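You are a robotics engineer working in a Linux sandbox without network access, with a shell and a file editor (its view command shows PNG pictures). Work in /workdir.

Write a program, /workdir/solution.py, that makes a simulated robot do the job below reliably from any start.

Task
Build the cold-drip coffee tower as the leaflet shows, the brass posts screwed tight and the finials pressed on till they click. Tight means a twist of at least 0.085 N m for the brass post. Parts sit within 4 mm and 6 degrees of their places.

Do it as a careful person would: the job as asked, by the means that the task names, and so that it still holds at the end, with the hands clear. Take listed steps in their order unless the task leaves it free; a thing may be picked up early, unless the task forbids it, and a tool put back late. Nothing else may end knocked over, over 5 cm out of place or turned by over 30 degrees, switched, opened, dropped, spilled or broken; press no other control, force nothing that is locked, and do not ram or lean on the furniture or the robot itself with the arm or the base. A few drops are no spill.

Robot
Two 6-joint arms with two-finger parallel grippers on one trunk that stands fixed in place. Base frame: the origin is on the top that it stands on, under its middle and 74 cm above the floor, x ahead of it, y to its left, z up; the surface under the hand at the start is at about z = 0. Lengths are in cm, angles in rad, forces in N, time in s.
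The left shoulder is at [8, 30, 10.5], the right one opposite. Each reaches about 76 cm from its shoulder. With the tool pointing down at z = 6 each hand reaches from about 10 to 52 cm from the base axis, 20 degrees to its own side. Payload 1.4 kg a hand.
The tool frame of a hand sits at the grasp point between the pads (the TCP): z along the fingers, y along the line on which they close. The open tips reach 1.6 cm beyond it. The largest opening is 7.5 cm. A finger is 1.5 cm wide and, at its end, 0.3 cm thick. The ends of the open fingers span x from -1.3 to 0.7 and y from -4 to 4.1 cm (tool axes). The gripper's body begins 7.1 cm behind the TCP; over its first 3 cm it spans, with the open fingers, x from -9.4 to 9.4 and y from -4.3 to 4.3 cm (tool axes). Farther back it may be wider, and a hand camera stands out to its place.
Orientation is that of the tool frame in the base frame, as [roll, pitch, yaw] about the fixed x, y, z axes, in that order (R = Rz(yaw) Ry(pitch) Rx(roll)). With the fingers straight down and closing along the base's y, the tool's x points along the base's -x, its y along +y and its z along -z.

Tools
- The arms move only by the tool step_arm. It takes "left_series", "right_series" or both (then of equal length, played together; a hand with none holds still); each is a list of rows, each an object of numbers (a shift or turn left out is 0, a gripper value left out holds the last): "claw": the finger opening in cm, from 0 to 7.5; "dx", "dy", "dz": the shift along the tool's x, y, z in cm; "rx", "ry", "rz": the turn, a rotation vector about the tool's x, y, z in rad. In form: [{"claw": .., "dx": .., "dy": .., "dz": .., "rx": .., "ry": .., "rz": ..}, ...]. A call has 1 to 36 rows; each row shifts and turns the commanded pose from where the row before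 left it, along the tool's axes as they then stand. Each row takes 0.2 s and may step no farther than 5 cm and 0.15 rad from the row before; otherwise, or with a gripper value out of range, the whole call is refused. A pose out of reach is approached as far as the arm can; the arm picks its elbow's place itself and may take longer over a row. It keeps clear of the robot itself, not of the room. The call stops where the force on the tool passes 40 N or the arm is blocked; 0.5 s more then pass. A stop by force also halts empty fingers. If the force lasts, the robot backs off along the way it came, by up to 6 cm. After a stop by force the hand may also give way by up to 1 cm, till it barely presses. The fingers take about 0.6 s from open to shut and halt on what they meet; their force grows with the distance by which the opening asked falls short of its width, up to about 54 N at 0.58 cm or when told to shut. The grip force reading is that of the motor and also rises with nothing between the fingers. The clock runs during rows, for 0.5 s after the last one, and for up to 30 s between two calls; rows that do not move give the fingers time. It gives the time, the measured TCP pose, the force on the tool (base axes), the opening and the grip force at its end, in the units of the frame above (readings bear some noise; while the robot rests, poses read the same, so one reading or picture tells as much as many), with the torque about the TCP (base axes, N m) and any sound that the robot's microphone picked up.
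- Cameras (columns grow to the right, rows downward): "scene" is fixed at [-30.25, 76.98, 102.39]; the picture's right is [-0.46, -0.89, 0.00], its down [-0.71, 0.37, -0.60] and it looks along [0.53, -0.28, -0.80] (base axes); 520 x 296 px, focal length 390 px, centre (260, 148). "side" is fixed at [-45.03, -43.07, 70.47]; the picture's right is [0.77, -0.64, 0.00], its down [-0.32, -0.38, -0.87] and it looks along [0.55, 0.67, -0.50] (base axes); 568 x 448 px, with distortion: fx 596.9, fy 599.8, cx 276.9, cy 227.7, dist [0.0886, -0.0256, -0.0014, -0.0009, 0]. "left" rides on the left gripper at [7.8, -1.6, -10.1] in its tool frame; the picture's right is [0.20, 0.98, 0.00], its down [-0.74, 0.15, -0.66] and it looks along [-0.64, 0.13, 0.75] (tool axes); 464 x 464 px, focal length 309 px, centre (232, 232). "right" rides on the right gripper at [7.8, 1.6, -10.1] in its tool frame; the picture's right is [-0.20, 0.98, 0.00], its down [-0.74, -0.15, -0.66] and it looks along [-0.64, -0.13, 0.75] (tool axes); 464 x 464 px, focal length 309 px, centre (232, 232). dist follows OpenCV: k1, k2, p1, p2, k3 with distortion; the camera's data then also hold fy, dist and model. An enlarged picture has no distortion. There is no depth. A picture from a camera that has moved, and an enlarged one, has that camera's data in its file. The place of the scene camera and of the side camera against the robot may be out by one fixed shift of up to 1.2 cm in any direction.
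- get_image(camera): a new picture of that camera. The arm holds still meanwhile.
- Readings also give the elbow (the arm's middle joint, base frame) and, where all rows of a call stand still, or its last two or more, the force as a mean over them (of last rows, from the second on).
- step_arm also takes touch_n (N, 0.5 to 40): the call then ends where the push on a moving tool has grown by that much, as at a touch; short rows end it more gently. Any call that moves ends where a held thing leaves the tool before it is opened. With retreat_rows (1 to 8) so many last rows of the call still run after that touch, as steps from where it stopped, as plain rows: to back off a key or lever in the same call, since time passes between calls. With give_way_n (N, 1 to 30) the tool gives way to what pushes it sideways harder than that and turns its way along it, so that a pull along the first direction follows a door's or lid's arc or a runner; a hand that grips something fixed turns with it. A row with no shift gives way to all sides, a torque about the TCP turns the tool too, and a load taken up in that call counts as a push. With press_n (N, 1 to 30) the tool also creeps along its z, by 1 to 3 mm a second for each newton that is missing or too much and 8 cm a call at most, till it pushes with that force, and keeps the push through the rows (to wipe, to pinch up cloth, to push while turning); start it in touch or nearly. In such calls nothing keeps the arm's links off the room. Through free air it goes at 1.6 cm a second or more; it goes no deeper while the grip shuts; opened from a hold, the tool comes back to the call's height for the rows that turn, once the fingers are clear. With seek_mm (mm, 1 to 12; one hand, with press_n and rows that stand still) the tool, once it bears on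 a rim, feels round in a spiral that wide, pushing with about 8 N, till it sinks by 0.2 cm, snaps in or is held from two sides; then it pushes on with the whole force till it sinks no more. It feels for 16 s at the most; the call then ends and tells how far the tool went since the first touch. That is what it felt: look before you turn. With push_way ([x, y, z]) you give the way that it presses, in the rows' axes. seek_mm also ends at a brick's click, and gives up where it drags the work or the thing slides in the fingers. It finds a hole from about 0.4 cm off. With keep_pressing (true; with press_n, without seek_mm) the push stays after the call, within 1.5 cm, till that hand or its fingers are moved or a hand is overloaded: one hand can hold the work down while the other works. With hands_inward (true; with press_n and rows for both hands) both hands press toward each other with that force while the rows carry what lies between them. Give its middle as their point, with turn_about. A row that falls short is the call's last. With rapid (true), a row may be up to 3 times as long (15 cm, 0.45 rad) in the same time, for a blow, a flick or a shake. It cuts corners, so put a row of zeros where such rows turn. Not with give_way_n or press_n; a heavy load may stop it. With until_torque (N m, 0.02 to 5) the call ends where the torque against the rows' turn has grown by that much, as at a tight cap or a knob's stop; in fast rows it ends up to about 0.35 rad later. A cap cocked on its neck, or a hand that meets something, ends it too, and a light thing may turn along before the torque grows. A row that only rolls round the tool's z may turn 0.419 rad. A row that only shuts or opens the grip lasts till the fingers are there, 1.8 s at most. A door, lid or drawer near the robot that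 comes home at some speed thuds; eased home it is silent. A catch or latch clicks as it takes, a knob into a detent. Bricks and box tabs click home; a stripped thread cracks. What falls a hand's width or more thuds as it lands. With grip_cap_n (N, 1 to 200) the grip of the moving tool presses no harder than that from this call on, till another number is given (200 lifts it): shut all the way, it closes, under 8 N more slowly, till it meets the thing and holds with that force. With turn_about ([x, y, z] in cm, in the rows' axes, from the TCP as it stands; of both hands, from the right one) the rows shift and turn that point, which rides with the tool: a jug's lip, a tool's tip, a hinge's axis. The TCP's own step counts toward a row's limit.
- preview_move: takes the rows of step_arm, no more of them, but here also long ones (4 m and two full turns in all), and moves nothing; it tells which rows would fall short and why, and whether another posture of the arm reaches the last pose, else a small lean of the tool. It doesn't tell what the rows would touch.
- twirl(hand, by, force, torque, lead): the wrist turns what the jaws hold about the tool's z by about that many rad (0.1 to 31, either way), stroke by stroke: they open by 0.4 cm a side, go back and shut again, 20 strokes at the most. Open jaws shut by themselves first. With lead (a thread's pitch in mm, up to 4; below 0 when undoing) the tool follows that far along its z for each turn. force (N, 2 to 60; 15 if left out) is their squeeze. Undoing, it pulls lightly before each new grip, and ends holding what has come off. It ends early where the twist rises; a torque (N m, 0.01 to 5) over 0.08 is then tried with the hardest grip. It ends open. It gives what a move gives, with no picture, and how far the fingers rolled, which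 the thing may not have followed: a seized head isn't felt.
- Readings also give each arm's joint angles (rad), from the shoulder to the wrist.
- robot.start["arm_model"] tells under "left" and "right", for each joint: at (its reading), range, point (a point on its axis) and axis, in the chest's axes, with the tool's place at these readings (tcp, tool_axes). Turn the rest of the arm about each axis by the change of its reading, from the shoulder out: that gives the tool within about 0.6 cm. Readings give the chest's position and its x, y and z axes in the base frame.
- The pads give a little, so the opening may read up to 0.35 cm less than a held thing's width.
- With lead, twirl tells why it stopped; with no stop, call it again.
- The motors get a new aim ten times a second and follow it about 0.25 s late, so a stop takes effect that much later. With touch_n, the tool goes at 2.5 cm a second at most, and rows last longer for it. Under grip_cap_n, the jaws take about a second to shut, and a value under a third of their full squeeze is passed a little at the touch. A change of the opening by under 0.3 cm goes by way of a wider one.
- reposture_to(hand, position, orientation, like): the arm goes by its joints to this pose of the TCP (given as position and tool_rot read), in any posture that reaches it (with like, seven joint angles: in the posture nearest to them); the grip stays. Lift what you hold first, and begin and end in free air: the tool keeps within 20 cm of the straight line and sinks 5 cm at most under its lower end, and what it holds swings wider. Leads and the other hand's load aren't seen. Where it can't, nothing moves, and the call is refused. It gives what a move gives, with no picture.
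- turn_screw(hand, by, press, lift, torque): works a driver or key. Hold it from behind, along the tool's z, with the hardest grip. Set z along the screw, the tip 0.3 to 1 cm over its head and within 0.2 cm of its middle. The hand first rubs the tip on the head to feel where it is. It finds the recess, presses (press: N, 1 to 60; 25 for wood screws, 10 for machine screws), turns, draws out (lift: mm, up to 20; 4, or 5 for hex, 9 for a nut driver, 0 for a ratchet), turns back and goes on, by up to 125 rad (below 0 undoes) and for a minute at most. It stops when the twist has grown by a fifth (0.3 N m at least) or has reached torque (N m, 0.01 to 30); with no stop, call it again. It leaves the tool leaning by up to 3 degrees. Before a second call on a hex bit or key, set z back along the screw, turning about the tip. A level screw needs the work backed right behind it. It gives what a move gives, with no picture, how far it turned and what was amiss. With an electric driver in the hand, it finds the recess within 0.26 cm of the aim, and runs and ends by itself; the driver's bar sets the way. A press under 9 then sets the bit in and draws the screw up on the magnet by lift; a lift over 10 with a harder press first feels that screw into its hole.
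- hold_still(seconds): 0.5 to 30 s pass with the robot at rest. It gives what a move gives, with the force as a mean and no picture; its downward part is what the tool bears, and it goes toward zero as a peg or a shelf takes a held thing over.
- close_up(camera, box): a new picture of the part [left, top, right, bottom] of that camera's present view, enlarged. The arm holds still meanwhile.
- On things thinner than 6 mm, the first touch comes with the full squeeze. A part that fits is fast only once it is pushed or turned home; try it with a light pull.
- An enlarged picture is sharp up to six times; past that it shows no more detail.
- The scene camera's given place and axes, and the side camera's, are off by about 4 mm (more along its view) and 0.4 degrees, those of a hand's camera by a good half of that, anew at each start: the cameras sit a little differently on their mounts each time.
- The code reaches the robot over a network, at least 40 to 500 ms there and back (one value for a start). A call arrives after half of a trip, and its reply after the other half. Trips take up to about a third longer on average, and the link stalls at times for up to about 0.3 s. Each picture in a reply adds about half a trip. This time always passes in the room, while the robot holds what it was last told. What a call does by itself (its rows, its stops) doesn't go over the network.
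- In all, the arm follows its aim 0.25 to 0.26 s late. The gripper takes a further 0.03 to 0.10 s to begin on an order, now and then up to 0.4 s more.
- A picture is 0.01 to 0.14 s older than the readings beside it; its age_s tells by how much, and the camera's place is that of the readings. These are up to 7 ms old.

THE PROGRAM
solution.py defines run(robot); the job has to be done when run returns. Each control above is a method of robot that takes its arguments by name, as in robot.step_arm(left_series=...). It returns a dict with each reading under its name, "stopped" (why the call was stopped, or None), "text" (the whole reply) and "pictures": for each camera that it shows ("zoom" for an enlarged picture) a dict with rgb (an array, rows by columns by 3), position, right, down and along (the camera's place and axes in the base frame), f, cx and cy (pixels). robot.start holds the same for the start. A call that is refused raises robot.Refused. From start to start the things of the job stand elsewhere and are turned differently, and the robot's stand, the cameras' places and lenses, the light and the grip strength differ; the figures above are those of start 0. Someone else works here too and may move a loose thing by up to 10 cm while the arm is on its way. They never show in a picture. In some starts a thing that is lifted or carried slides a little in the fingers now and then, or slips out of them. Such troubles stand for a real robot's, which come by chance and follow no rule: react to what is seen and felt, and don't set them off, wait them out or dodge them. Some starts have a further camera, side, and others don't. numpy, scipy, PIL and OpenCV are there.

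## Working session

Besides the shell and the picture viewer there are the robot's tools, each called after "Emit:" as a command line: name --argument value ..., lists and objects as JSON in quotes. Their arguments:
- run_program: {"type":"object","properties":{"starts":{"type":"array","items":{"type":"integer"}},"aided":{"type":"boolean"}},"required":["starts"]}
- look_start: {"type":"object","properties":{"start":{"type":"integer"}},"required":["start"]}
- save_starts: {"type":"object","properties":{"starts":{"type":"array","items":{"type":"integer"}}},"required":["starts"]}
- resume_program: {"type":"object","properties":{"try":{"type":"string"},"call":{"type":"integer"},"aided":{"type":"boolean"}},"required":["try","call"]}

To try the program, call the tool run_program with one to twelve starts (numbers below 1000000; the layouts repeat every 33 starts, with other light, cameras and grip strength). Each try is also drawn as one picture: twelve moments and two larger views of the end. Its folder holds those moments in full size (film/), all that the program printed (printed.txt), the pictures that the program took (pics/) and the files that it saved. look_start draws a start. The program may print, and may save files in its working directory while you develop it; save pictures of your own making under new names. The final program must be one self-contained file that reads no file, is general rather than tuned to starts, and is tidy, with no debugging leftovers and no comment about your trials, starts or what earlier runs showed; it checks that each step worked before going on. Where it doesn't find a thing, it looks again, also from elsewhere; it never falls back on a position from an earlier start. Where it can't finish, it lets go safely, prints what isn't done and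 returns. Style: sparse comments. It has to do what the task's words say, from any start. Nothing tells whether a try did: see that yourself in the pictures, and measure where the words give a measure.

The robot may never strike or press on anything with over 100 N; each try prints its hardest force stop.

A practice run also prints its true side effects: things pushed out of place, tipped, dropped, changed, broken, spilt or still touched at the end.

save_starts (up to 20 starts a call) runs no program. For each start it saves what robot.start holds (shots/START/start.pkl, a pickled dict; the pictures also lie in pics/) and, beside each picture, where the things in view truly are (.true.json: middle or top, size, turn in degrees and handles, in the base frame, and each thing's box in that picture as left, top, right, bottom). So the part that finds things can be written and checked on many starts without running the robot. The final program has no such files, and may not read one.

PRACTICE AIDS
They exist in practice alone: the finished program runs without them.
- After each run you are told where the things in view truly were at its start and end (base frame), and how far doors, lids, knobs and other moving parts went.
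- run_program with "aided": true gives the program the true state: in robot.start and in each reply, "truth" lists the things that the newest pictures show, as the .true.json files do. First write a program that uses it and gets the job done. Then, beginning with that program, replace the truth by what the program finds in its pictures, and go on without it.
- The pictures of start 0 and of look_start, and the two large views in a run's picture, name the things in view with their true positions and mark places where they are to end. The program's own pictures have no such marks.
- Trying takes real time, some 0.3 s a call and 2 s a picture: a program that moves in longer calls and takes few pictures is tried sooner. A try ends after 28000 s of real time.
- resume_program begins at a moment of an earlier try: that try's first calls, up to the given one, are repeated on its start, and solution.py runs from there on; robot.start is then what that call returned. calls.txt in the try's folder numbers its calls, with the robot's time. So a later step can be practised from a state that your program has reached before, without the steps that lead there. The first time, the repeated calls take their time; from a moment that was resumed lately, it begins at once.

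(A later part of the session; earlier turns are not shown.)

```bash
cd /workdir && ls && wc -l src/*.py && cat src/a_geom.py
```

```text
data
dev
my
pics
runs
shots
solution.py
src
src_bak_022
src_bak_023
start0
   333 src/a_geom.py
   253 src/b_est.py
   129 src/c_arm.py
   119 src/d_see.py
   182 src/e_plan.py
   471 src/f_bench.py
   129 src/g_grip.py
   485 src/h_job.py
  2101 total
"""Builds the cold-drip coffee tower.

Every part is a known solid of revolution. One Kalman filter holds the poses of the parts, the cameras and the
errors of both arms, and is corrected by matching the parts' outlines to edges in the pictures. Each part is
looked at, gripped, lined up by sight over its seat, set down by feel and checked. Lengths are in cm.
"""
import contextlib
import copy
import functools
import itertools

import cv2
import numpy as np
from numpy.linalg import norm
from scipy.linalg import block_diag
from scipy.optimize import linear_sum_assignment
from scipy.spatial import ConvexHull, KDTree
from scipy.spatial.transform import Rotation

DEG = np.pi / 180
UP = np.array([0.0, 0.0, 1.0])


# ---------------------------------------------------------------- rigid motions

def rot(vector):
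    return cv2.Rodrigues(np.array(vector, float))[0]


def rotvec(R):
    return Rotation.from_matrix(R).as_rotvec()


def rx(a):
    c, s = np.cos(a), np.sin(a)
    return np.array([[1, 0, 0], [0, c, -s], [0, s, c]])


def ry(a):
    c, s = np.cos(a), np.sin(a)
    return np.array([[c, 0, s], [0, 1, 0], [-s, 0, c]])


def rz(a):
    c, s = np.cos(a), np.sin(a)
    return np.array([[c, -s, 0], [s, c, 0], [0, 0, 1]])


def frame(R=np.eye(3), p=(0, 0, 0)):
    M = np.eye(4)
    M[:3, :3], M[:3, 3] = R, p
    return M


def at(p, yaw=0.0):
    return frame(rz(yaw), p)


def inverse(M):
    return frame(M[:3, :3].T, -M[:3, :3].T @ M[:3, 3])


def apply(M, X):
    return np.asarray(X, float) @ M[:3, :3].T + M[:3, 3]


def raised(M, height):
    return frame(M[:3, :3], M[:3, 3] + UP * height)


def about(point, vector):
    R = rot(vector)
    return frame(R, point - R @ point)


def between(A, B, u):
    return frame(A[:3, :3] @ rot(u * rotvec(A[:3, :3].T @ B[:3, :3])), A[:3, 3] + u * (B[:3, 3] - A[:3, 3]))


def skew(p):
    return np.array([[0, -p[2], p[1]], [p[2], 0, -p[0]], [-p[1], p[0], 0]])


def adjoint(M):
    """Carries a small motion (shift, turn) from the frame M to the frame that M is given in."""
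    A = np.zeros((6, 6))
    A[:3, :3] = A[3:, 3:] = M[:3, :3]
    A[:3, 3:] = skew(M[:3, 3]) @ M[:3, :3]
    return A


def wrap(angle, period=2 * np.pi):
    return (angle + period / 2) % period - period / 2


def yaw_of(M):
    return np.arctan2(M[1, 0], M[0, 0])


def tilt_of(M):
    return np.arccos(np.clip(M[2, 2], -1, 1))


def unit(v):
    return v / (norm(v, axis=-1, keepdims=True) + 1e-12)


def circle(radius, count):
    a = np.arange(count) * 2 * np.pi / count
    return radius * np.c_[np.cos(a), np.sin(a)]


# ---------------------------------------------------------------- the arms

SIDES = {'left': 1, 'right': -1}
WRIST_TO_TOOL = np.array([[0, 0, 1.0], [0, 1, 0], [-1, 0, 0]])
TCP_OFFSET = np.array([4.4, 0, 16.63])
UPPER_ARM, FOREARM, WRIST = 26.4, np.array([24.5, 0, 6.0]), 7.4
LIMITS = np.array([[-2.58, 2.58], [-1.535, 2.059], [-1.535, 1.483], [-1.535, 1.535], [-1.535, 1.535], [-2.059, 2.059]])
OPEN, PINCH = 7.5, (-0.1, 0, 0.8)


def foot_of(side):
    return np.array([6, 30.0 * SIDES[side], 10.5])


def links(side, q):
    """The frames of the six joints and of the tool."""
    turns = (rz(q[0]), ry(q[1]), ry(q[2]), ry(q[3]), rz(q[4]), rx(q[5]), WRIST_TO_TOOL)
    shifts = (foot_of(side), (2, 0, 0), (0, 0, UPPER_ARM), FOREARM, (WRIST, 0, 0), (0, 0, 0), WRIST_TO_TOOL @ TCP_OFFSET)
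    return list(itertools.accumulate(map(frame, turns, shifts), np.matmul))


def joint_twists(frames):
    axes = np.array([M[:3, k] for M, k in zip(frames, (2, 1, 1, 1, 2, 0))])
    return np.c_[np.cross([M[:3, 3] for M in frames[:6]], axes), axes].T


def joints_for(side, M):
    """The joint angles that put the tool at M, or None."""
    w = M[:3, 3] - M[:3, :3] @ TCP_OFFSET - foot_of(side)
    swing = np.arctan2(w[1], w[0])
    N = rz(-swing) @ M[:3, :3] @ WRIST_TO_TOOL.T
    pitch = np.arctan2(-N[2, 0], N[0, 0])
    u, v = np.hypot(w[0], w[1]) - 2 - WRIST * np.cos(pitch), w[2] + WRIST * np.sin(pitch)
    d = np.hypot(u, v)
    c = (UPPER_ARM ** 2 + d * d - FOREARM @ FOREARM) / (2 * UPPER_ARM * d)
    if abs(c) > 1:
        return None
    shoulder = np.arctan2(u, v) - np.arccos(c)
    fore = np.arctan2(UPPER_ARM * np.cos(shoulder) - v, u - UPPER_ARM * np.sin(shoulder)) + np.arctan2(FOREARM[2], FOREARM[0])
    return np.array([swing, shoulder, fore - shoulder, pitch - fore, np.arcsin(np.clip(N[1, 0], -1, 1)),
                     np.arctan2(-N[1, 2], N[1, 1])])


def slack(q):
    return -1.0 if q is None else min((q - LIMITS[:, 0]).min(), (LIMITS[:, 1] - q).min())


def hand_pose(p, heading, lean):
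    """The tool at p with its closing line level and its fingers leaning towards heading."""
    return frame(rz(heading) @ ry(np.pi / 2 - lean) @ WRIST_TO_TOOL, p)


def heading_of(M):
    return np.arctan2(-M[0, 1], M[1, 1])


def bearing(side, p):
    return np.arctan2(*(np.asarray(p)[:2] - foot_of(side)[:2])[::-1])


class Block:
    """A convex piece of the robot or the room."""

    def __init__(self, corners):
        self.corners = np.array(corners, float)
        hull = ConvexHull(self.corners)
        self.corners, self.planes = self.corners[hull.vertices], np.unique(np.round(hull.equations, 5), axis=0)
        self.centre = (self.corners.min(0) + self.corners.max(0)) / 2
        self.radius = norm(self.corners - self.centre, axis=1).max()
        edges = np.vstack([np.linspace(*hull.points[face[[k, k - 1]]], 20) for face in hull.simplices for k in range(3)])
        self.samples = edges[np.unique(np.round(edges / 2.5), axis=0, return_index=True)[1]]

    def distance(self, X):
        return (X @ self.planes[:, :3].T + self.planes[:, 3]).max(1)

    def hides(self, X, eye, margin):
        a = X @ self.planes[:, :3].T + self.planes[:, 3] - margin
        b = self.planes[:, :3] @ eye + self.planes[:, 3] - margin
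        if b.max() < 1:
            return np.zeros(len(X), bool)
        with np.errstate(all='ignore'):
            t = a / (a - b)
        enter, leave = np.where(a > 0, t, 0).max(1), np.where(b > 0, t, 1).min(1)
        return (enter < leave) & ~((a > 0) & (b > 0)).any(1)


def box(x, y, z):
    return list(itertools.product(x, y, z))


def rod(a, b, radius):
    a, b = np.array(a, float), np.array(b, float)
    across = np.linalg.svd((b - a)[None])[2][1:]
    return [p + r for p in (a, b) for r in circle(radius * 1.05, 8) @ across]


def finger(sign):
    tip, waist, root = box((-0.6, 0.7), (0, 0.3), [1.6]), box((-3.2, 0.7), (0, 0.8), [-1.1]), box((-8.6, 0.7), (0.1, 2.7), [-6.3])
    return [Block(np.array(piece) * [1, sign, 1]) for piece in (tip + waist, waist + root)]


FINGERS = {1: finger(1), -1: finger(-1)}
PALM = [Block(box((-9.4, 1.0), (-4.8, 4.8), (-9.0, -6.3))), Block(rod((-4.4, 0, -9), (-4.4, 0, -20), 3.4))]
HAND_CAMERA = {side: [Block(box((7.3, 10.2), (-1.6 * s - 1.4, -1.6 * s + 1.4), (-12.7, -9.7))),
                      Block(rod((0, 0, -9), (8.7, -1.6 * s, -11.6), 0.9))] for side, s in SIDES.items()}
LINK_BLOCKS = [Block(rod((0, 0, -10.4), (1, 0, 3.6), 4.8)), Block(box((-3.6, 3.6), (-4.2, 4.2), (0, 30))),
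               Block(box((-3.5, 8), (-4.2, 4.2), (-3.6, 8.5)) + box([27.5], (-3.6, 3.6), (2.8, 9.4))),
               Block(box((-2, 11), (-4.2, 4.2), (-3.4, 3.6)) + box((3.5, 11), (-3.2, 3.2), [10]))]


def arm_blocks(side, frames, width):
    """The pieces of an arm, each with its frame."""
    tool = frames[6]
    pieces = [(block, tool @ at((0, sign * width / 2, 0))) for sign in (1, -1) for block in FINGERS[sign]]
    return pieces + [(block, tool) for block in PALM + HAND_CAMERA[side]] + list(zip(LINK_BLOCKS, frames))


MAST = [Block(rod((0, 0, 0), (0, 0, 9), 5.4)), Block(rod((1, 0, 8), (-16, 0, 55), 2.6)), Block(box((-19, -6), (-6, 6), (54, 68)))]


# ---------------------------------------------------------------- the parts

def solid(z0, z1, r0, r1=None, bore=0.0, edges='bts', xy=(0, 0)):
    """A frustum. Its edges that show: b bottom, t top, s sides, i top of the bore, j bottom of the bore."""
    return (*xy, z0, z1, r0, r0 if r1 is None else r1, bore, edges)


def post(shoulder, top):
    return [solid(0, shoulder, 0.85), solid(shoulder, top - 0.43, 0.4, edges='s'), solid(top - 0.43, top, 0.4, 0.23, edges='ts')]


def cap(radius, bore):
    return [solid(0, 0.7, radius - 0.51, radius - 0.33, bore=bore, edges='bs'), solid(0.7, 1.7, radius, bore=bore, edges='btsi')]


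def footed_glass(radius, foot, height):
    return [solid(0, 0.3, 1.79, 1.9, edges='b'), solid(0.3, foot, 1.9, edges='s'),
            solid(foot, height, radius, bore=radius - 0.25, edges='btsi')]


BOLTS = circle(5.5, 3)
RACK = [(kind, (x, y, 0.8)) for kind, y in (('brass', -2.8), ('black', 2.8)) for x in (-8.75, -3.25, 2.25)] + [('valve', (8.75, 0, 1.1))]
SHAPES = {
    'base': [solid(0, 1.25, 8.6, edges='b'), solid(1.25, 2.4, 8.6, bore=2.92, edges='btsi')]
    + [solid(2.4, 3.55, 0.29, edges='s', xy=xy) for xy in BOLTS],
    'deck': [solid(0, 1.0, 7.0, bore=2.0, edges='btsij')] + [solid(1.0, 1.0, 0.47, edges='t', xy=xy) for xy in BOLTS],
    'brass': post(9.2, 11.8),
    'black': post(8.8, 11.0),
    'valve': [solid(0, 1.7, 0.3, edges='s'), solid(1.7, 2.15, 0.9, edges='bt'), solid(2.15, 7.5, 0.26, edges='s'),
              solid(7.5, 9.0, 0.49, edges='bs'), solid(9.0, 9.4, 0.49, 0.3, edges='ts')],
    'finial': [solid(0, 1.55, 0.9, edges='bs'), solid(1.55, 2.2, 0.9, 0.51, edges='ts')],
    'beaker': [solid(0, 7.4, 2.8, bore=2.55, edges='btsi')],
    'narrow': footed_glass(2.4, 1.55, 6.6),
    'wide': footed_glass(2.9, 1.75, 7.2),
    'collar': cap(2.8, 1.22),
    'spreader': cap(2.4, 0.31),
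    'lid': cap(2.9, 0.73),
    'filter': [solid(0, 0.3, 2.0, edges='bt'), solid(0.3, 2.6, 0.3, edges='s'), solid(2.6, 3.7, 0.54)],
    'rack': [solid(0, 0.8, 3.4, xy=(x, y)) for x in (-8.75, -3.25, 2.25, 8.75) for y in (-2.8, 2.8)] + [solid(0.8, 2.8, 1.2, xy=(8.75, 0))],
}
GLASSES = ('beaker', 'narrow', 'wide')
HEIGHT = {kind: max(s[3] for s in shape) for kind, shape in SHAPES.items()}
RADIUS = {kind: max(s[4] for s in shape) for kind, shape in SHAPES.items()}
LYING = {'valve': 93.4 * DEG, 'filter': 113.2 * DEG, **dict.fromkeys(('brass', 'black', 'finial', *GLASSES), 90 * DEG)}


def lift_of(kind, tilt):
    """The height of a part's origin when it is tilted and touches the table."""
    return max(r * np.sin(tilt) - z * np.cos(tilt) for s in SHAPES[kind] for z, r in zip(s[2:4], s[4:6]))


def outline(kind, eye, focal, gap):
    """Points on the edges that a part shows to the eye (in its own frame), and the edges' directions there."""
    points, ways = [], []
    for x, y, z0, z1, r0, r1, bore, edges in SHAPES[kind]:
        d = eye - [x, y, (z0 + z1) / 2]
        per_cm, level = focal / norm(d) / gap, np.hypot(d[0], d[1])
        for edge in edges:
            if edge == 's':
                cosine = ((r0 + r1) / 2 + (r1 - r0) / (z1 - z0) * d[2]) / level
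                if abs(cosine) > 0.95:
                    continue
                count = int(np.clip((z1 - z0) * per_cm * level / norm(d), 1, 40))
                u = (np.arange(count)[:, None] + 0.5) / count * 0.9 + 0.05
                for a in np.arctan2(d[1], d[0]) + np.array([-1, 1]) * np.arccos(cosine):
                    low = np.array([x + r0 * np.cos(a), y + r0 * np.sin(a), z0])
                    way = np.array([x + r1 * np.cos(a), y + r1 * np.sin(a), z1]) - low
                    points.append(low + u * way)
                    ways.append(np.tile(unit(way), (count, 1)))
            else:
                r, z = {'b': (r0, z0), 't': (r1, z1), 'i': (bore, z1), 'j': (bore, z0)}[edge]
                ring = circle(1, int(np.clip(6.3 * r * per_cm, 6, 140)))
                points.append(np.c_[[x, y] + r * ring, np.full(len(ring), z)])
                ways.append(np.c_[-ring[:, 1], ring[:, 0], np.zeros(len(ring))])
    return np.vstack(points), np.vstack(ways)


def hidden_by(kind, X, eye, margin=0.03):
    """Which points the part hides from the eye (all in its own frame)."""
    hidden, D = np.zeros(len(X), bool), eye - X
    for x, y, z0, z1, r0, r1, bore, _ in SHAPES[kind]:
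        if z1 == z0:
            continue
        P, r = X[:, :2] - [x, y], min(r0, r1) - margin
        with np.errstate(all='ignore'):
            ta, tb = (z0 + margin - X[:, 2]) / D[:, 2], (z1 - margin - X[:, 2]) / D[:, 2]
            a, b = (D[:, :2] ** 2).sum(1), (P * D[:, :2]).sum(1)
            root = np.sqrt(b * b - a * ((P * P).sum(1) - r * r))
            enter = np.maximum(np.maximum(np.minimum(ta, tb), (-b - root) / a), 0)
            leave = np.minimum(np.minimum(np.maximum(ta, tb), (-b + root) / a), 1)
            through = enter < leave
            if bore:
                ends = [norm(P + D[:, :2] * t[:, None], axis=1) for t in (enter, leave)]
                through &= np.maximum(*ends) > bore + margin
        hidden |= through
    return hidden


def on_silhouette(kind, X, way, eye):
    aside = 0.15 * unit(np.cross(way, X - eye))
    return ~(hidden_by(kind, 2 * (X + aside) - eye, eye) & hidden_by(kind, 2 * (X - aside) - eye, eye))
```

```bash
cd /workdir && cat src/b_est.py src/c_arm.py
```

```text
# ---------------------------------------------------------------- the estimate

class Filter:
    """The mean and covariance of everything that is not known exactly."""

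    def __init__(self):
        self.x, self.P = np.zeros(0), np.zeros((0, 0))

    def grow(self, sigma):
        block = slice(len(self.x), len(self.x) + len(sigma))
        self.x, self.P = np.r_[self.x, np.zeros(len(sigma))], block_diag(self.P, np.diag(np.square(sigma)))
        return block

    def measure(self, G, residual, sigma):
        gain = self.P @ G.T @ np.linalg.inv(G @ self.P @ G.T + np.diag(np.square(sigma)))
        self.x, self.P = self.x + gain @ residual, self.P - gain @ G @ self.P

    def fade(self, block, keep, sigma):
        """Keeps that share of what is known of a block and adds fresh uncertainty."""
        self.x[block] *= keep
        self.P[block] *= np.reshape(keep, (-1, 1))
        self.P[:, block] *= keep
        self.P[block, block] += np.diag(np.square(sigma))


def spread(xy, z, tilt, yaw):
    return np.array([xy, xy, z, tilt * DEG, tilt * DEG, yaw * DEG])


class Node:
    """A rigid thing, with an uncertain pose in its parent's frame."""

    def __init__(self, est, kind, local, sigma, parent=None):
        self.est, self.kind, self.local, self.parent = est, kind, local, parent
        self.block = est.grow(sigma)

    def relative(self):
        x = self.est.x[self.block]
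        return self.local @ frame(rot(x[3:]), x[:3])

    def pose(self):
        return self.parent.pose() @ self.relative() if self.parent else self.relative()

    def position(self):
        return self.pose()[:3, 3]

    def jacobian(self):
        J = self.parent.jacobian() if self.parent else np.zeros((6, len(self.est.x)))
        J[:, self.block] += adjoint(self.pose())
        return J

    def loosen(self, sigma, about=None):
        """Lets it have moved, about its own frame or one given in its parent's."""
        A = np.eye(6) if about is None else adjoint(inverse(self.relative()) @ about)
        self.est.P[self.block, self.block] += A @ np.diag(np.square(sigma)) @ A.T

    def reset(self, parent, local, sigma):
        self.parent, self.local = parent, local
        self.est.fade(self.block, 0.0, sigma)

    def attach(self, parent):
        """Changes the parent and keeps the pose, with all that is known of it."""
        M, J = self.pose(), self.jacobian()
        F = np.eye(len(self.est.x))
        F[self.block] = adjoint(inverse(M)) @ (J - parent.jacobian() if parent else J)
        self.est.P = F @ self.est.P @ F.T
        self.est.x[self.block] = 0
        self.parent, self.local = parent, inverse(parent.pose()) @ M if parent else M

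    def motion_against(self, other, M):
        """How the state moves this node against the other, as a small motion of the frame M."""
        return adjoint(inverse(M)) @ (self.jacobian() - other.jacobian() if other else self.jacobian())


# ---------------------------------------------------------------- pictures

class Picture:
    def __init__(self, camera, data):
        self.camera, self.rgb = camera, np.asarray(data['rgb'], np.float32)
        self.focal = np.array([data['f'], data.get('fy', data['f'])])
        self.centre, self.size = np.array([data['cx'], data['cy']]), np.array(self.rgb.shape[1::-1])
        self.smooth = cv2.GaussianBlur(self.rgb, (0, 0), 0.7)
        self.known = data.get('known', np.ones(self.rgb.shape[:2], bool))
        self.levels = {}

    def project(self, X, C=None):
        """Pixels and depths of points."""
        c = apply(inverse(self.camera.pose() if C is None else C), X)
        return c[..., :2] / np.maximum(c[..., 2:], 0.1) * self.focal + self.centre, c[..., 2]

    def on_plane(self, uv, z):
        C = self.camera.pose()
        rays = np.c_[(uv - self.centre) / self.focal, np.ones(len(uv))] @ C[:3, :3].T
        return C[:3, 3] + rays * ((z - C[2, 3]) / np.minimum(rays[:, 2], -1e-3))[:, None]

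    def inside(self, uv, border=3):
        x, y = np.clip(uv, 0, self.size - 1).astype(int).T
        return ((uv > border) & (uv < self.size - border)).all(-1) & self.known[y, x]

    def steps(self, uv, normal, reach):
        """The offsets and strengths of the clearest edges across each point of an outline."""
        s = np.arange(-reach - 1, reach + 1.01, 0.5)
        along, profile = normal[:, ::-1] * [1, -1], 0
        for k in (-1.2, 0, 1.2):
            at_ = ((uv + k * along - 0.5)[:, None] + s[:, None] * normal[:, None]).astype(np.float32)
            profile = profile + cv2.remap(self.smooth, at_, None, cv2.INTER_LINEAR, borderMode=cv2.BORDER_REPLICATE) / 3
        g = norm(profile[:, 2:] - profile[:, :-2], axis=2)
        a, b, c = g[:, :-2], g[:, 1:-1], g[:, 2:]
        strength = np.where((b >= a) & (b > c), b * b / (b * b + (2 + 0.025 * profile[:, 2:-2].mean(2)) ** 2), 0)
        offset = s[2:-2] + 0.25 * (a - c) / np.minimum(a - 2 * b + c, -1e-6)
        rank = strength * (1 + 0.05 * np.log1p(b))
        best = np.argsort(-rank, axis=1)[:, :4]
        return np.take_along_axis(offset, best, 1), np.take_along_axis(strength, best, 1)

    def edge_maps(self, scale):
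        """Edge strength by direction (eight of them), in a copy of the picture shrunk by scale."""
        if scale not in self.levels:
            small = cv2.resize(self.rgb, None, fx=1 / scale, fy=1 / scale, interpolation=cv2.INTER_AREA)
            small = cv2.GaussianBlur(small, (0, 0), 0.9)
            gx, gy = cv2.Sobel(small, -1, 1, 0) / 8, cv2.Sobel(small, -1, 0, 1) / 8
            xx, xy, yy = (gx * gx).sum(2), (gx * gy).sum(2), (gy * gy).sum(2)
            floor = xx + yy + (2 + 0.025 * small.mean(2)) ** 2
            self.levels[scale] = np.array([np.maximum((xx - yy) * np.float32(np.cos(a)) + 2 * xy * np.float32(np.sin(a)), 0) / floor
                                           for a in np.arange(8) * np.pi / 4])
        return self.levels[scale]


def direction_bin(normal):
    return np.round(np.arctan2(normal[..., 1], normal[..., 0]) * 8 / np.pi).astype(int) % 8


class Outline:
    """The edges of one part that one picture should show."""

    def __init__(self, picture, part, others, blocks, gap=3.5):
        self.picture, self.part = picture, part
        C, self.M = picture.camera.pose(), part.pose()
        eye = C[:3, 3]
        own_eye = apply(inverse(self.M), eye)
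        local, way = outline(part.kind, own_eye, picture.focal[0], gap)
        X = apply(self.M, local)
        uv, depth = picture.project(X, C)
        shown = ~hidden_by(part.kind, local, own_eye)
        self.whole = shown.sum()
        keep = np.flatnonzero(shown & picture.inside(uv) & (depth > 2))
        for other, M in others:
            if other is not part and len(keep) and self.may_hide(other, M, eye):
                A = inverse(M)
                keep = keep[~hidden_by(other.kind, apply(A, X[keep]), apply(A, eye))]
        for block, M in blocks:
            if len(keep):
                A = inverse(M)
                keep = keep[~block.hides(apply(A, X[keep]), apply(A, eye), 0.12)]
        X, self.uv, depth = X[keep], uv[keep], depth[keep]
        along = unit(picture.project(X + 0.01 * way[keep] @ self.M[:3, :3].T, C)[0] - self.uv)
        self.normal = along[:, ::-1] * [-1, 1]
        across = self.normal * picture.focal
        pull = np.c_[across, -((self.uv - picture.centre) * self.normal).sum(1)] / depth[:, None] @ C[:3, :3].T
        self.middle = X.mean(0) if len(X) else self.M[:3, 3]
        self.rows = np.c_[pull, np.cross(X - self.middle, pull)]
        self.G = part.motion_against(picture.camera, at(self.middle))
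        self.ray, self.quality, self.shares = self.middle - eye, 0.0, np.ones(len(X))
        if part.kind == 'collar':  # black on black hardly shows
            self.shares[~on_silhouette(part.kind, local[keep], way[keep], own_eye)] = 0.15

    def may_hide(self, other, M, eye):
        mine, theirs = apply(self.M, UP * HEIGHT[self.part.kind] / 2) - eye, apply(M, UP * HEIGHT[other.kind] / 2) - eye
        sizes = [np.hypot(RADIUS[kind], HEIGHT[kind] / 2) for kind in (self.part.kind, other.kind)]
        return norm(unit(mine) - unit(theirs)) < 1.3 * (sizes[0] / norm(mine) + sizes[1] / norm(theirs))

    def model_error(self):
        pixel = norm(self.ray) / self.picture.focal[0]
        size = np.hypot(RADIUS[self.part.kind], HEIGHT[self.part.kind] / 2)
        sideways = np.hypot(0.01, 0.15 * pixel)
        shift = sideways ** 2 * np.eye(3) + np.outer(self.ray, self.ray) * (sideways / size) ** 2
        return block_diag(shift, np.eye(3) * (sideways / size) ** 2)

    def pixel_jacobian(self):
        C = self.picture.camera.pose()
        c = self.ray @ C[:3, :3]
        return np.c_[np.eye(2), -c[:2] / c[2]] * self.picture.focal[:, None] / c[2] @ C[:3, :3].T @ self.G[:3]

    def best_shift(self, covariance):
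        """Where the whole outline fits best, within three sigma of where it is expected."""
        reach = min(3 * np.sqrt(np.linalg.eigvalsh(covariance)[1]) + 2, 200)
        size = self.uv.std(0).min()
        scale = 2 ** int(np.clip(np.log2(max(min(reach / 8, size / 4), 1)), 0, 3))
        n = int(reach / scale) + 1
        maps = np.pad(self.picture.edge_maps(scale), ((0, 0), (n + 1, n + 1), (n + 1, n + 1)))
        score = sum(maps[k, y + 1:y + 2 * n + 2, x + 1:x + 2 * n + 2]
                    for (x, y), k in zip((self.uv / scale).astype(int), direction_bin(self.normal))) / len(self.uv)
        shifts = np.stack(np.meshgrid(*[np.arange(-n, n + 1.0) * scale] * 2), -1)
        distance = (shifts @ np.linalg.inv(covariance + np.eye(2) * scale ** 2) * shifts).sum(-1)
        best = np.unravel_index(np.argmax(score - 0.01 * distance), score.shape)
        return shifts[best], score[best], scale


def fit_outlines(est, make, prior, reaches):
    """Moves the state till the outlines lie on edges. Returns them, with the covariance that follows."""
    x0, P0 = prior
    for reach in reaches:
        lines = make()
        if not lines:
            return [], P0
        G = np.vstack([line.G for line in lines])
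        S = G @ P0 @ G.T + block_diag(*[line.model_error() for line in lines])
        mean, d = G @ (x0 - est.x), np.zeros(len(G))
        steps = [line.picture.steps(line.uv, line.normal, reach) for line in lines]
        for width in np.geomspace(reach / 2, 0.8, 7):
            H, b = [], []
            for line, (offset, strength), move in zip(lines, steps, d.reshape(-1, 6)):
                miss = offset - (line.rows @ move)[:, None]
                weight = strength * np.exp(-0.5 * (miss / width) ** 2)
                line.quality = np.average(weight.max(1), weights=line.shares)
                weight = weight / (weight.sum(1, keepdims=True) + 0.25) / (0.9 * width) ** 2
                H.append(line.rows.T * weight.sum(1) @ line.rows)
                b.append(line.rows.T @ (weight * miss).sum(1))
            H = block_diag(*H)
            K = np.linalg.inv(np.eye(len(G)) + H @ S)
            pull = K @ (np.concatenate(b) + H @ (d - mean))
            d = mean + S @ pull
        est.x = x0 + P0 @ G.T @ pull
    P = P0 - P0 @ G.T @ K @ H @ G @ P0
    return lines, (P + P.T) / 2


def track(est, pairs, parts, blocks, least=0.42, search=True):
    """Corrects the estimate by (picture, part) pairs. Returns the outlines; those under least were not used."""
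    def outlines(chosen):
        others = [(part, part.pose()) for part in parts]
        lines = [Outline(picture, part, others, blocks) for picture, part in chosen]
        return [line for line in lines if len(line.uv) >= 8]

    prior = est.x.copy(), est.P.copy()
    for line in sorted(outlines(pairs if search else []), key=lambda line: -len(line.uv)):
        for line in outlines([(line.picture, line.part)]):
            G = line.pixel_jacobian()
            covariance = G @ est.P @ G.T
            if np.trace(covariance) > 1.5 ** 2:
                shift, score, scale = line.best_shift(covariance)
                if score > least:
                    est.measure(G, shift, [scale, scale])
    lines, P = fit_outlines(est, lambda: outlines(pairs), prior, (7 if search else 4, 3))
    good = [line for line in lines if line.quality >= least]
    if len(good) < len(lines):
        again, P = fit_outlines(est, lambda: outlines([(line.picture, line.part) for line in good]), prior, (3,))
        lines = again + [line for line in lines if line not in good]
        if not again:
            est.x = prior[0]
    est.P = P
    return lines


# ---------------------------------------------------------------- the robot

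FRICTION = np.array([1.5, 2.2, 2.7, 8.8, 8.0, 8.7]) * 1e-3
STIFFNESS = np.array([300, 300, 450, 15, 17, 9]) * 100.0
BACKLASH = np.array([2.5e-3, 0, 0, 0, 0, 0])
SLOP = spread(0.045, 0.045, 0.13, 0.13)
# joint offsets, shift and tilt of the foot, and the bend of four joints under the hand's weight
ARM_MEAN = np.r_[np.zeros(10), -0.014, 2.4e-4, 0, 3e-4, 3e-4]
ARM_SIGMA = np.r_[0.012, 0.012, 0.02, 0.055, 0.035, 0.035, 2, 2, 2, 0.003, 0.005, 1e-4, 1e-4, 3e-4, 4e-4]


def levers(frames):
    return np.r_[-UP, np.cross(apply(frames[6], (-4.4, 0, -9)), -UP)] @ joint_twists(frames)


def pushing(q, frames, point, force):
    """The angles to ask for so that the soft joints, standing at q, push that point straight down with that force."""
    return q - force * np.r_[UP, np.cross(point, UP)] @ joint_twists(frames) / STIFFNESS


class Arm:
    """An arm: its readings, its command and the errors that lie between the readings and its true pose."""

    def __init__(self, est, side, reply):
        self.est, self.side, self.foot = est, side, foot_of(side)
        self.block, self.slop = est.grow(ARM_SIGMA), est.grow(SLOP)
        self.q, self.play, self.load = joints_for(side, hand_pose((40, 29.7 * SIDES[side], 13), 0, 0)), 0.0, None
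        home = links(side, self.q)[6]
        est.measure((adjoint(at(-home[:3, 3])) @ self.jacobian())[:3], home[:3, 3] - self.position(), [0.2] * 3)
        self.read(reply)
        self.lose_command()

    def read(self, reply):
        side, s = self.side, SIDES[self.side]
        self.reading = frame(Rotation.from_euler('xyz', reply[side + '_tool_rot']).as_matrix(), reply[side + '_position'])
        a = reply[side + '_joint angles']
        q = np.array([-s * a[0], a[1], a[3] - np.pi / 2, a[4], s * (a[5] - np.pi / 2), -s * a[6]])
        other = joints_for(side, self.reading)
        if other is not None and norm(other - q) < 0.02:
            q = (q + other) / 2
        moved = norm(q - self.q)
        if moved > 1e-3:
            keep = 0.65 * np.exp(-moved / 0.5)
            self.est.fade(self.slop, keep, SLOP * np.sqrt(1 - keep ** 2))
        self.play = np.clip(self.play + (q - self.q)[0] / BACKLASH[0], -1, 1)
        self.q, self.width, self.force = q, reply[side + '_width'], np.array(reply[side + '_contact_force'])

    def errors(self, frames):
        """The true frame of the foot, and how far the joints stand from their readings."""
        x = self.est.x[self.block] + ARM_MEAN
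        return at(x[6:9]) @ about(self.foot, (x[9], x[10], 0)), x[:6] + np.r_[0, x[11:], 0] * levers(frames)

    def frames(self):
        stand, offsets = self.errors(links(self.side, self.q))
        return [stand @ M for M in links(self.side, self.q + offsets - BACKLASH * self.play)]

    def slop_frame(self):
        x = self.est.x[self.slop]
        return frame(rot(x[3:]), x[:3])

    def pose(self):
        return self.frames()[6] @ self.slop_frame()

    def position(self):
        return self.pose()[:3, 3]

    def jacobian(self):
        frames, J = self.frames(), np.zeros((6, len(self.est.x)))
        twists = joint_twists(frames)
        J[:, self.block] = np.c_[twists, adjoint(at(self.foot))[:, :5], (twists * levers(frames))[:, 1:5]]
        J[:, self.slop] = adjoint(frames[6])
        return J

    def aim(self, M):
        """The readings at which the tool truly lies at M, or None."""
        stand, offsets = self.errors(links(self.side, self.q))
        q = joints_for(self.side, inverse(stand) @ M @ inverse(self.slop_frame()))
        return None if q is None else q - self.errors(links(self.side, q))[1]

    def rows(self, path):
        """The rows that lead through these joint angles, with each joint led by its friction and backlash."""
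        rows, way, play, last = [], np.zeros(6), self.play, self.q - BACKLASH * self.play
        for q in path:
            way = np.clip(way + (q - last) / 2e-3, -1, 1)
            play = np.clip(play + 2 * (q - last)[0] / BACKLASH[0], -1, 1)
            M, last = links(self.side, q + FRICTION * way + BACKLASH * play)[6], q
            D = inverse(self.command) @ M
            pieces = int(max(norm(D[:3, 3]) / 4.9, norm(rotvec(D[:3, :3])) / 0.147)) + 1
            for A, B in itertools.pairwise(between(self.command, M, u) for u in np.linspace(0, 1, pieces + 1)):
                D = inverse(A) @ B
                rows.append(dict(zip(('dx', 'dy', 'dz', 'rx', 'ry', 'rz'), map(float, np.r_[D[:3, 3], rotvec(D[:3, :3])]))))
            self.command = frame(rot(rotvec(M[:3, :3])), M[:3, 3])
        self.expected = links(self.side, last + BACKLASH * play)[6]
        return rows

    def lose_command(self):
        """After a stop the command lies near the reading."""
        self.command, self.free_moves = self.reading, 0

    def learn_command(self):
        """A free move that ends off its aim tells where the command really lies."""
        self.free_moves += 1
        self.command = between(self.command, self.reading @ inverse(self.expected) @ self.command, max(0.8 / self.free_moves, 0.2))

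    def blocks(self):
        return arm_blocks(self.side, self.frames(), self.width)


def camera_pose(data):
    u, _, v = np.linalg.svd(np.array([data['right'], data['down'], data['along']]).T)
    return frame(u @ v, data['position'])


def stitched(tiles):
    """One picture from enlarged parts of the same view."""
    scale = [tiles[0]['f'] / tile['f'] for tile in tiles]
    corners = np.array([k * np.array([-t['cx'], -t['cy'], t['rgb'].shape[1] - t['cx'], t['rgb'].shape[0] - t['cy']])
                        for k, t in zip(scale, tiles)])
    low = corners[:, :2].min(0)
    size = tuple(int(n) for n in corners[:, 2:].max(0) - low)
    rgb, known = np.zeros((size[1], size[0], 3), np.uint8), np.zeros(size[::-1], bool)
    for k, tile, corner in zip(scale, tiles, corners):
        A = np.c_[np.eye(2) * k, corner[:2] - low + (k - 1) / 2]
        covered = cv2.warpAffine(np.ones(tile['rgb'].shape[:2], np.uint8), A, size, flags=cv2.INTER_NEAREST) > 0
        rgb[covered] = cv2.warpAffine(np.ascontiguousarray(tile['rgb']), A, size, borderMode=cv2.BORDER_REPLICATE)[covered]
        known |= covered
    return dict(tiles[0], rgb=rgb, cx=-low[0], cy=-low[1], known=known)
```

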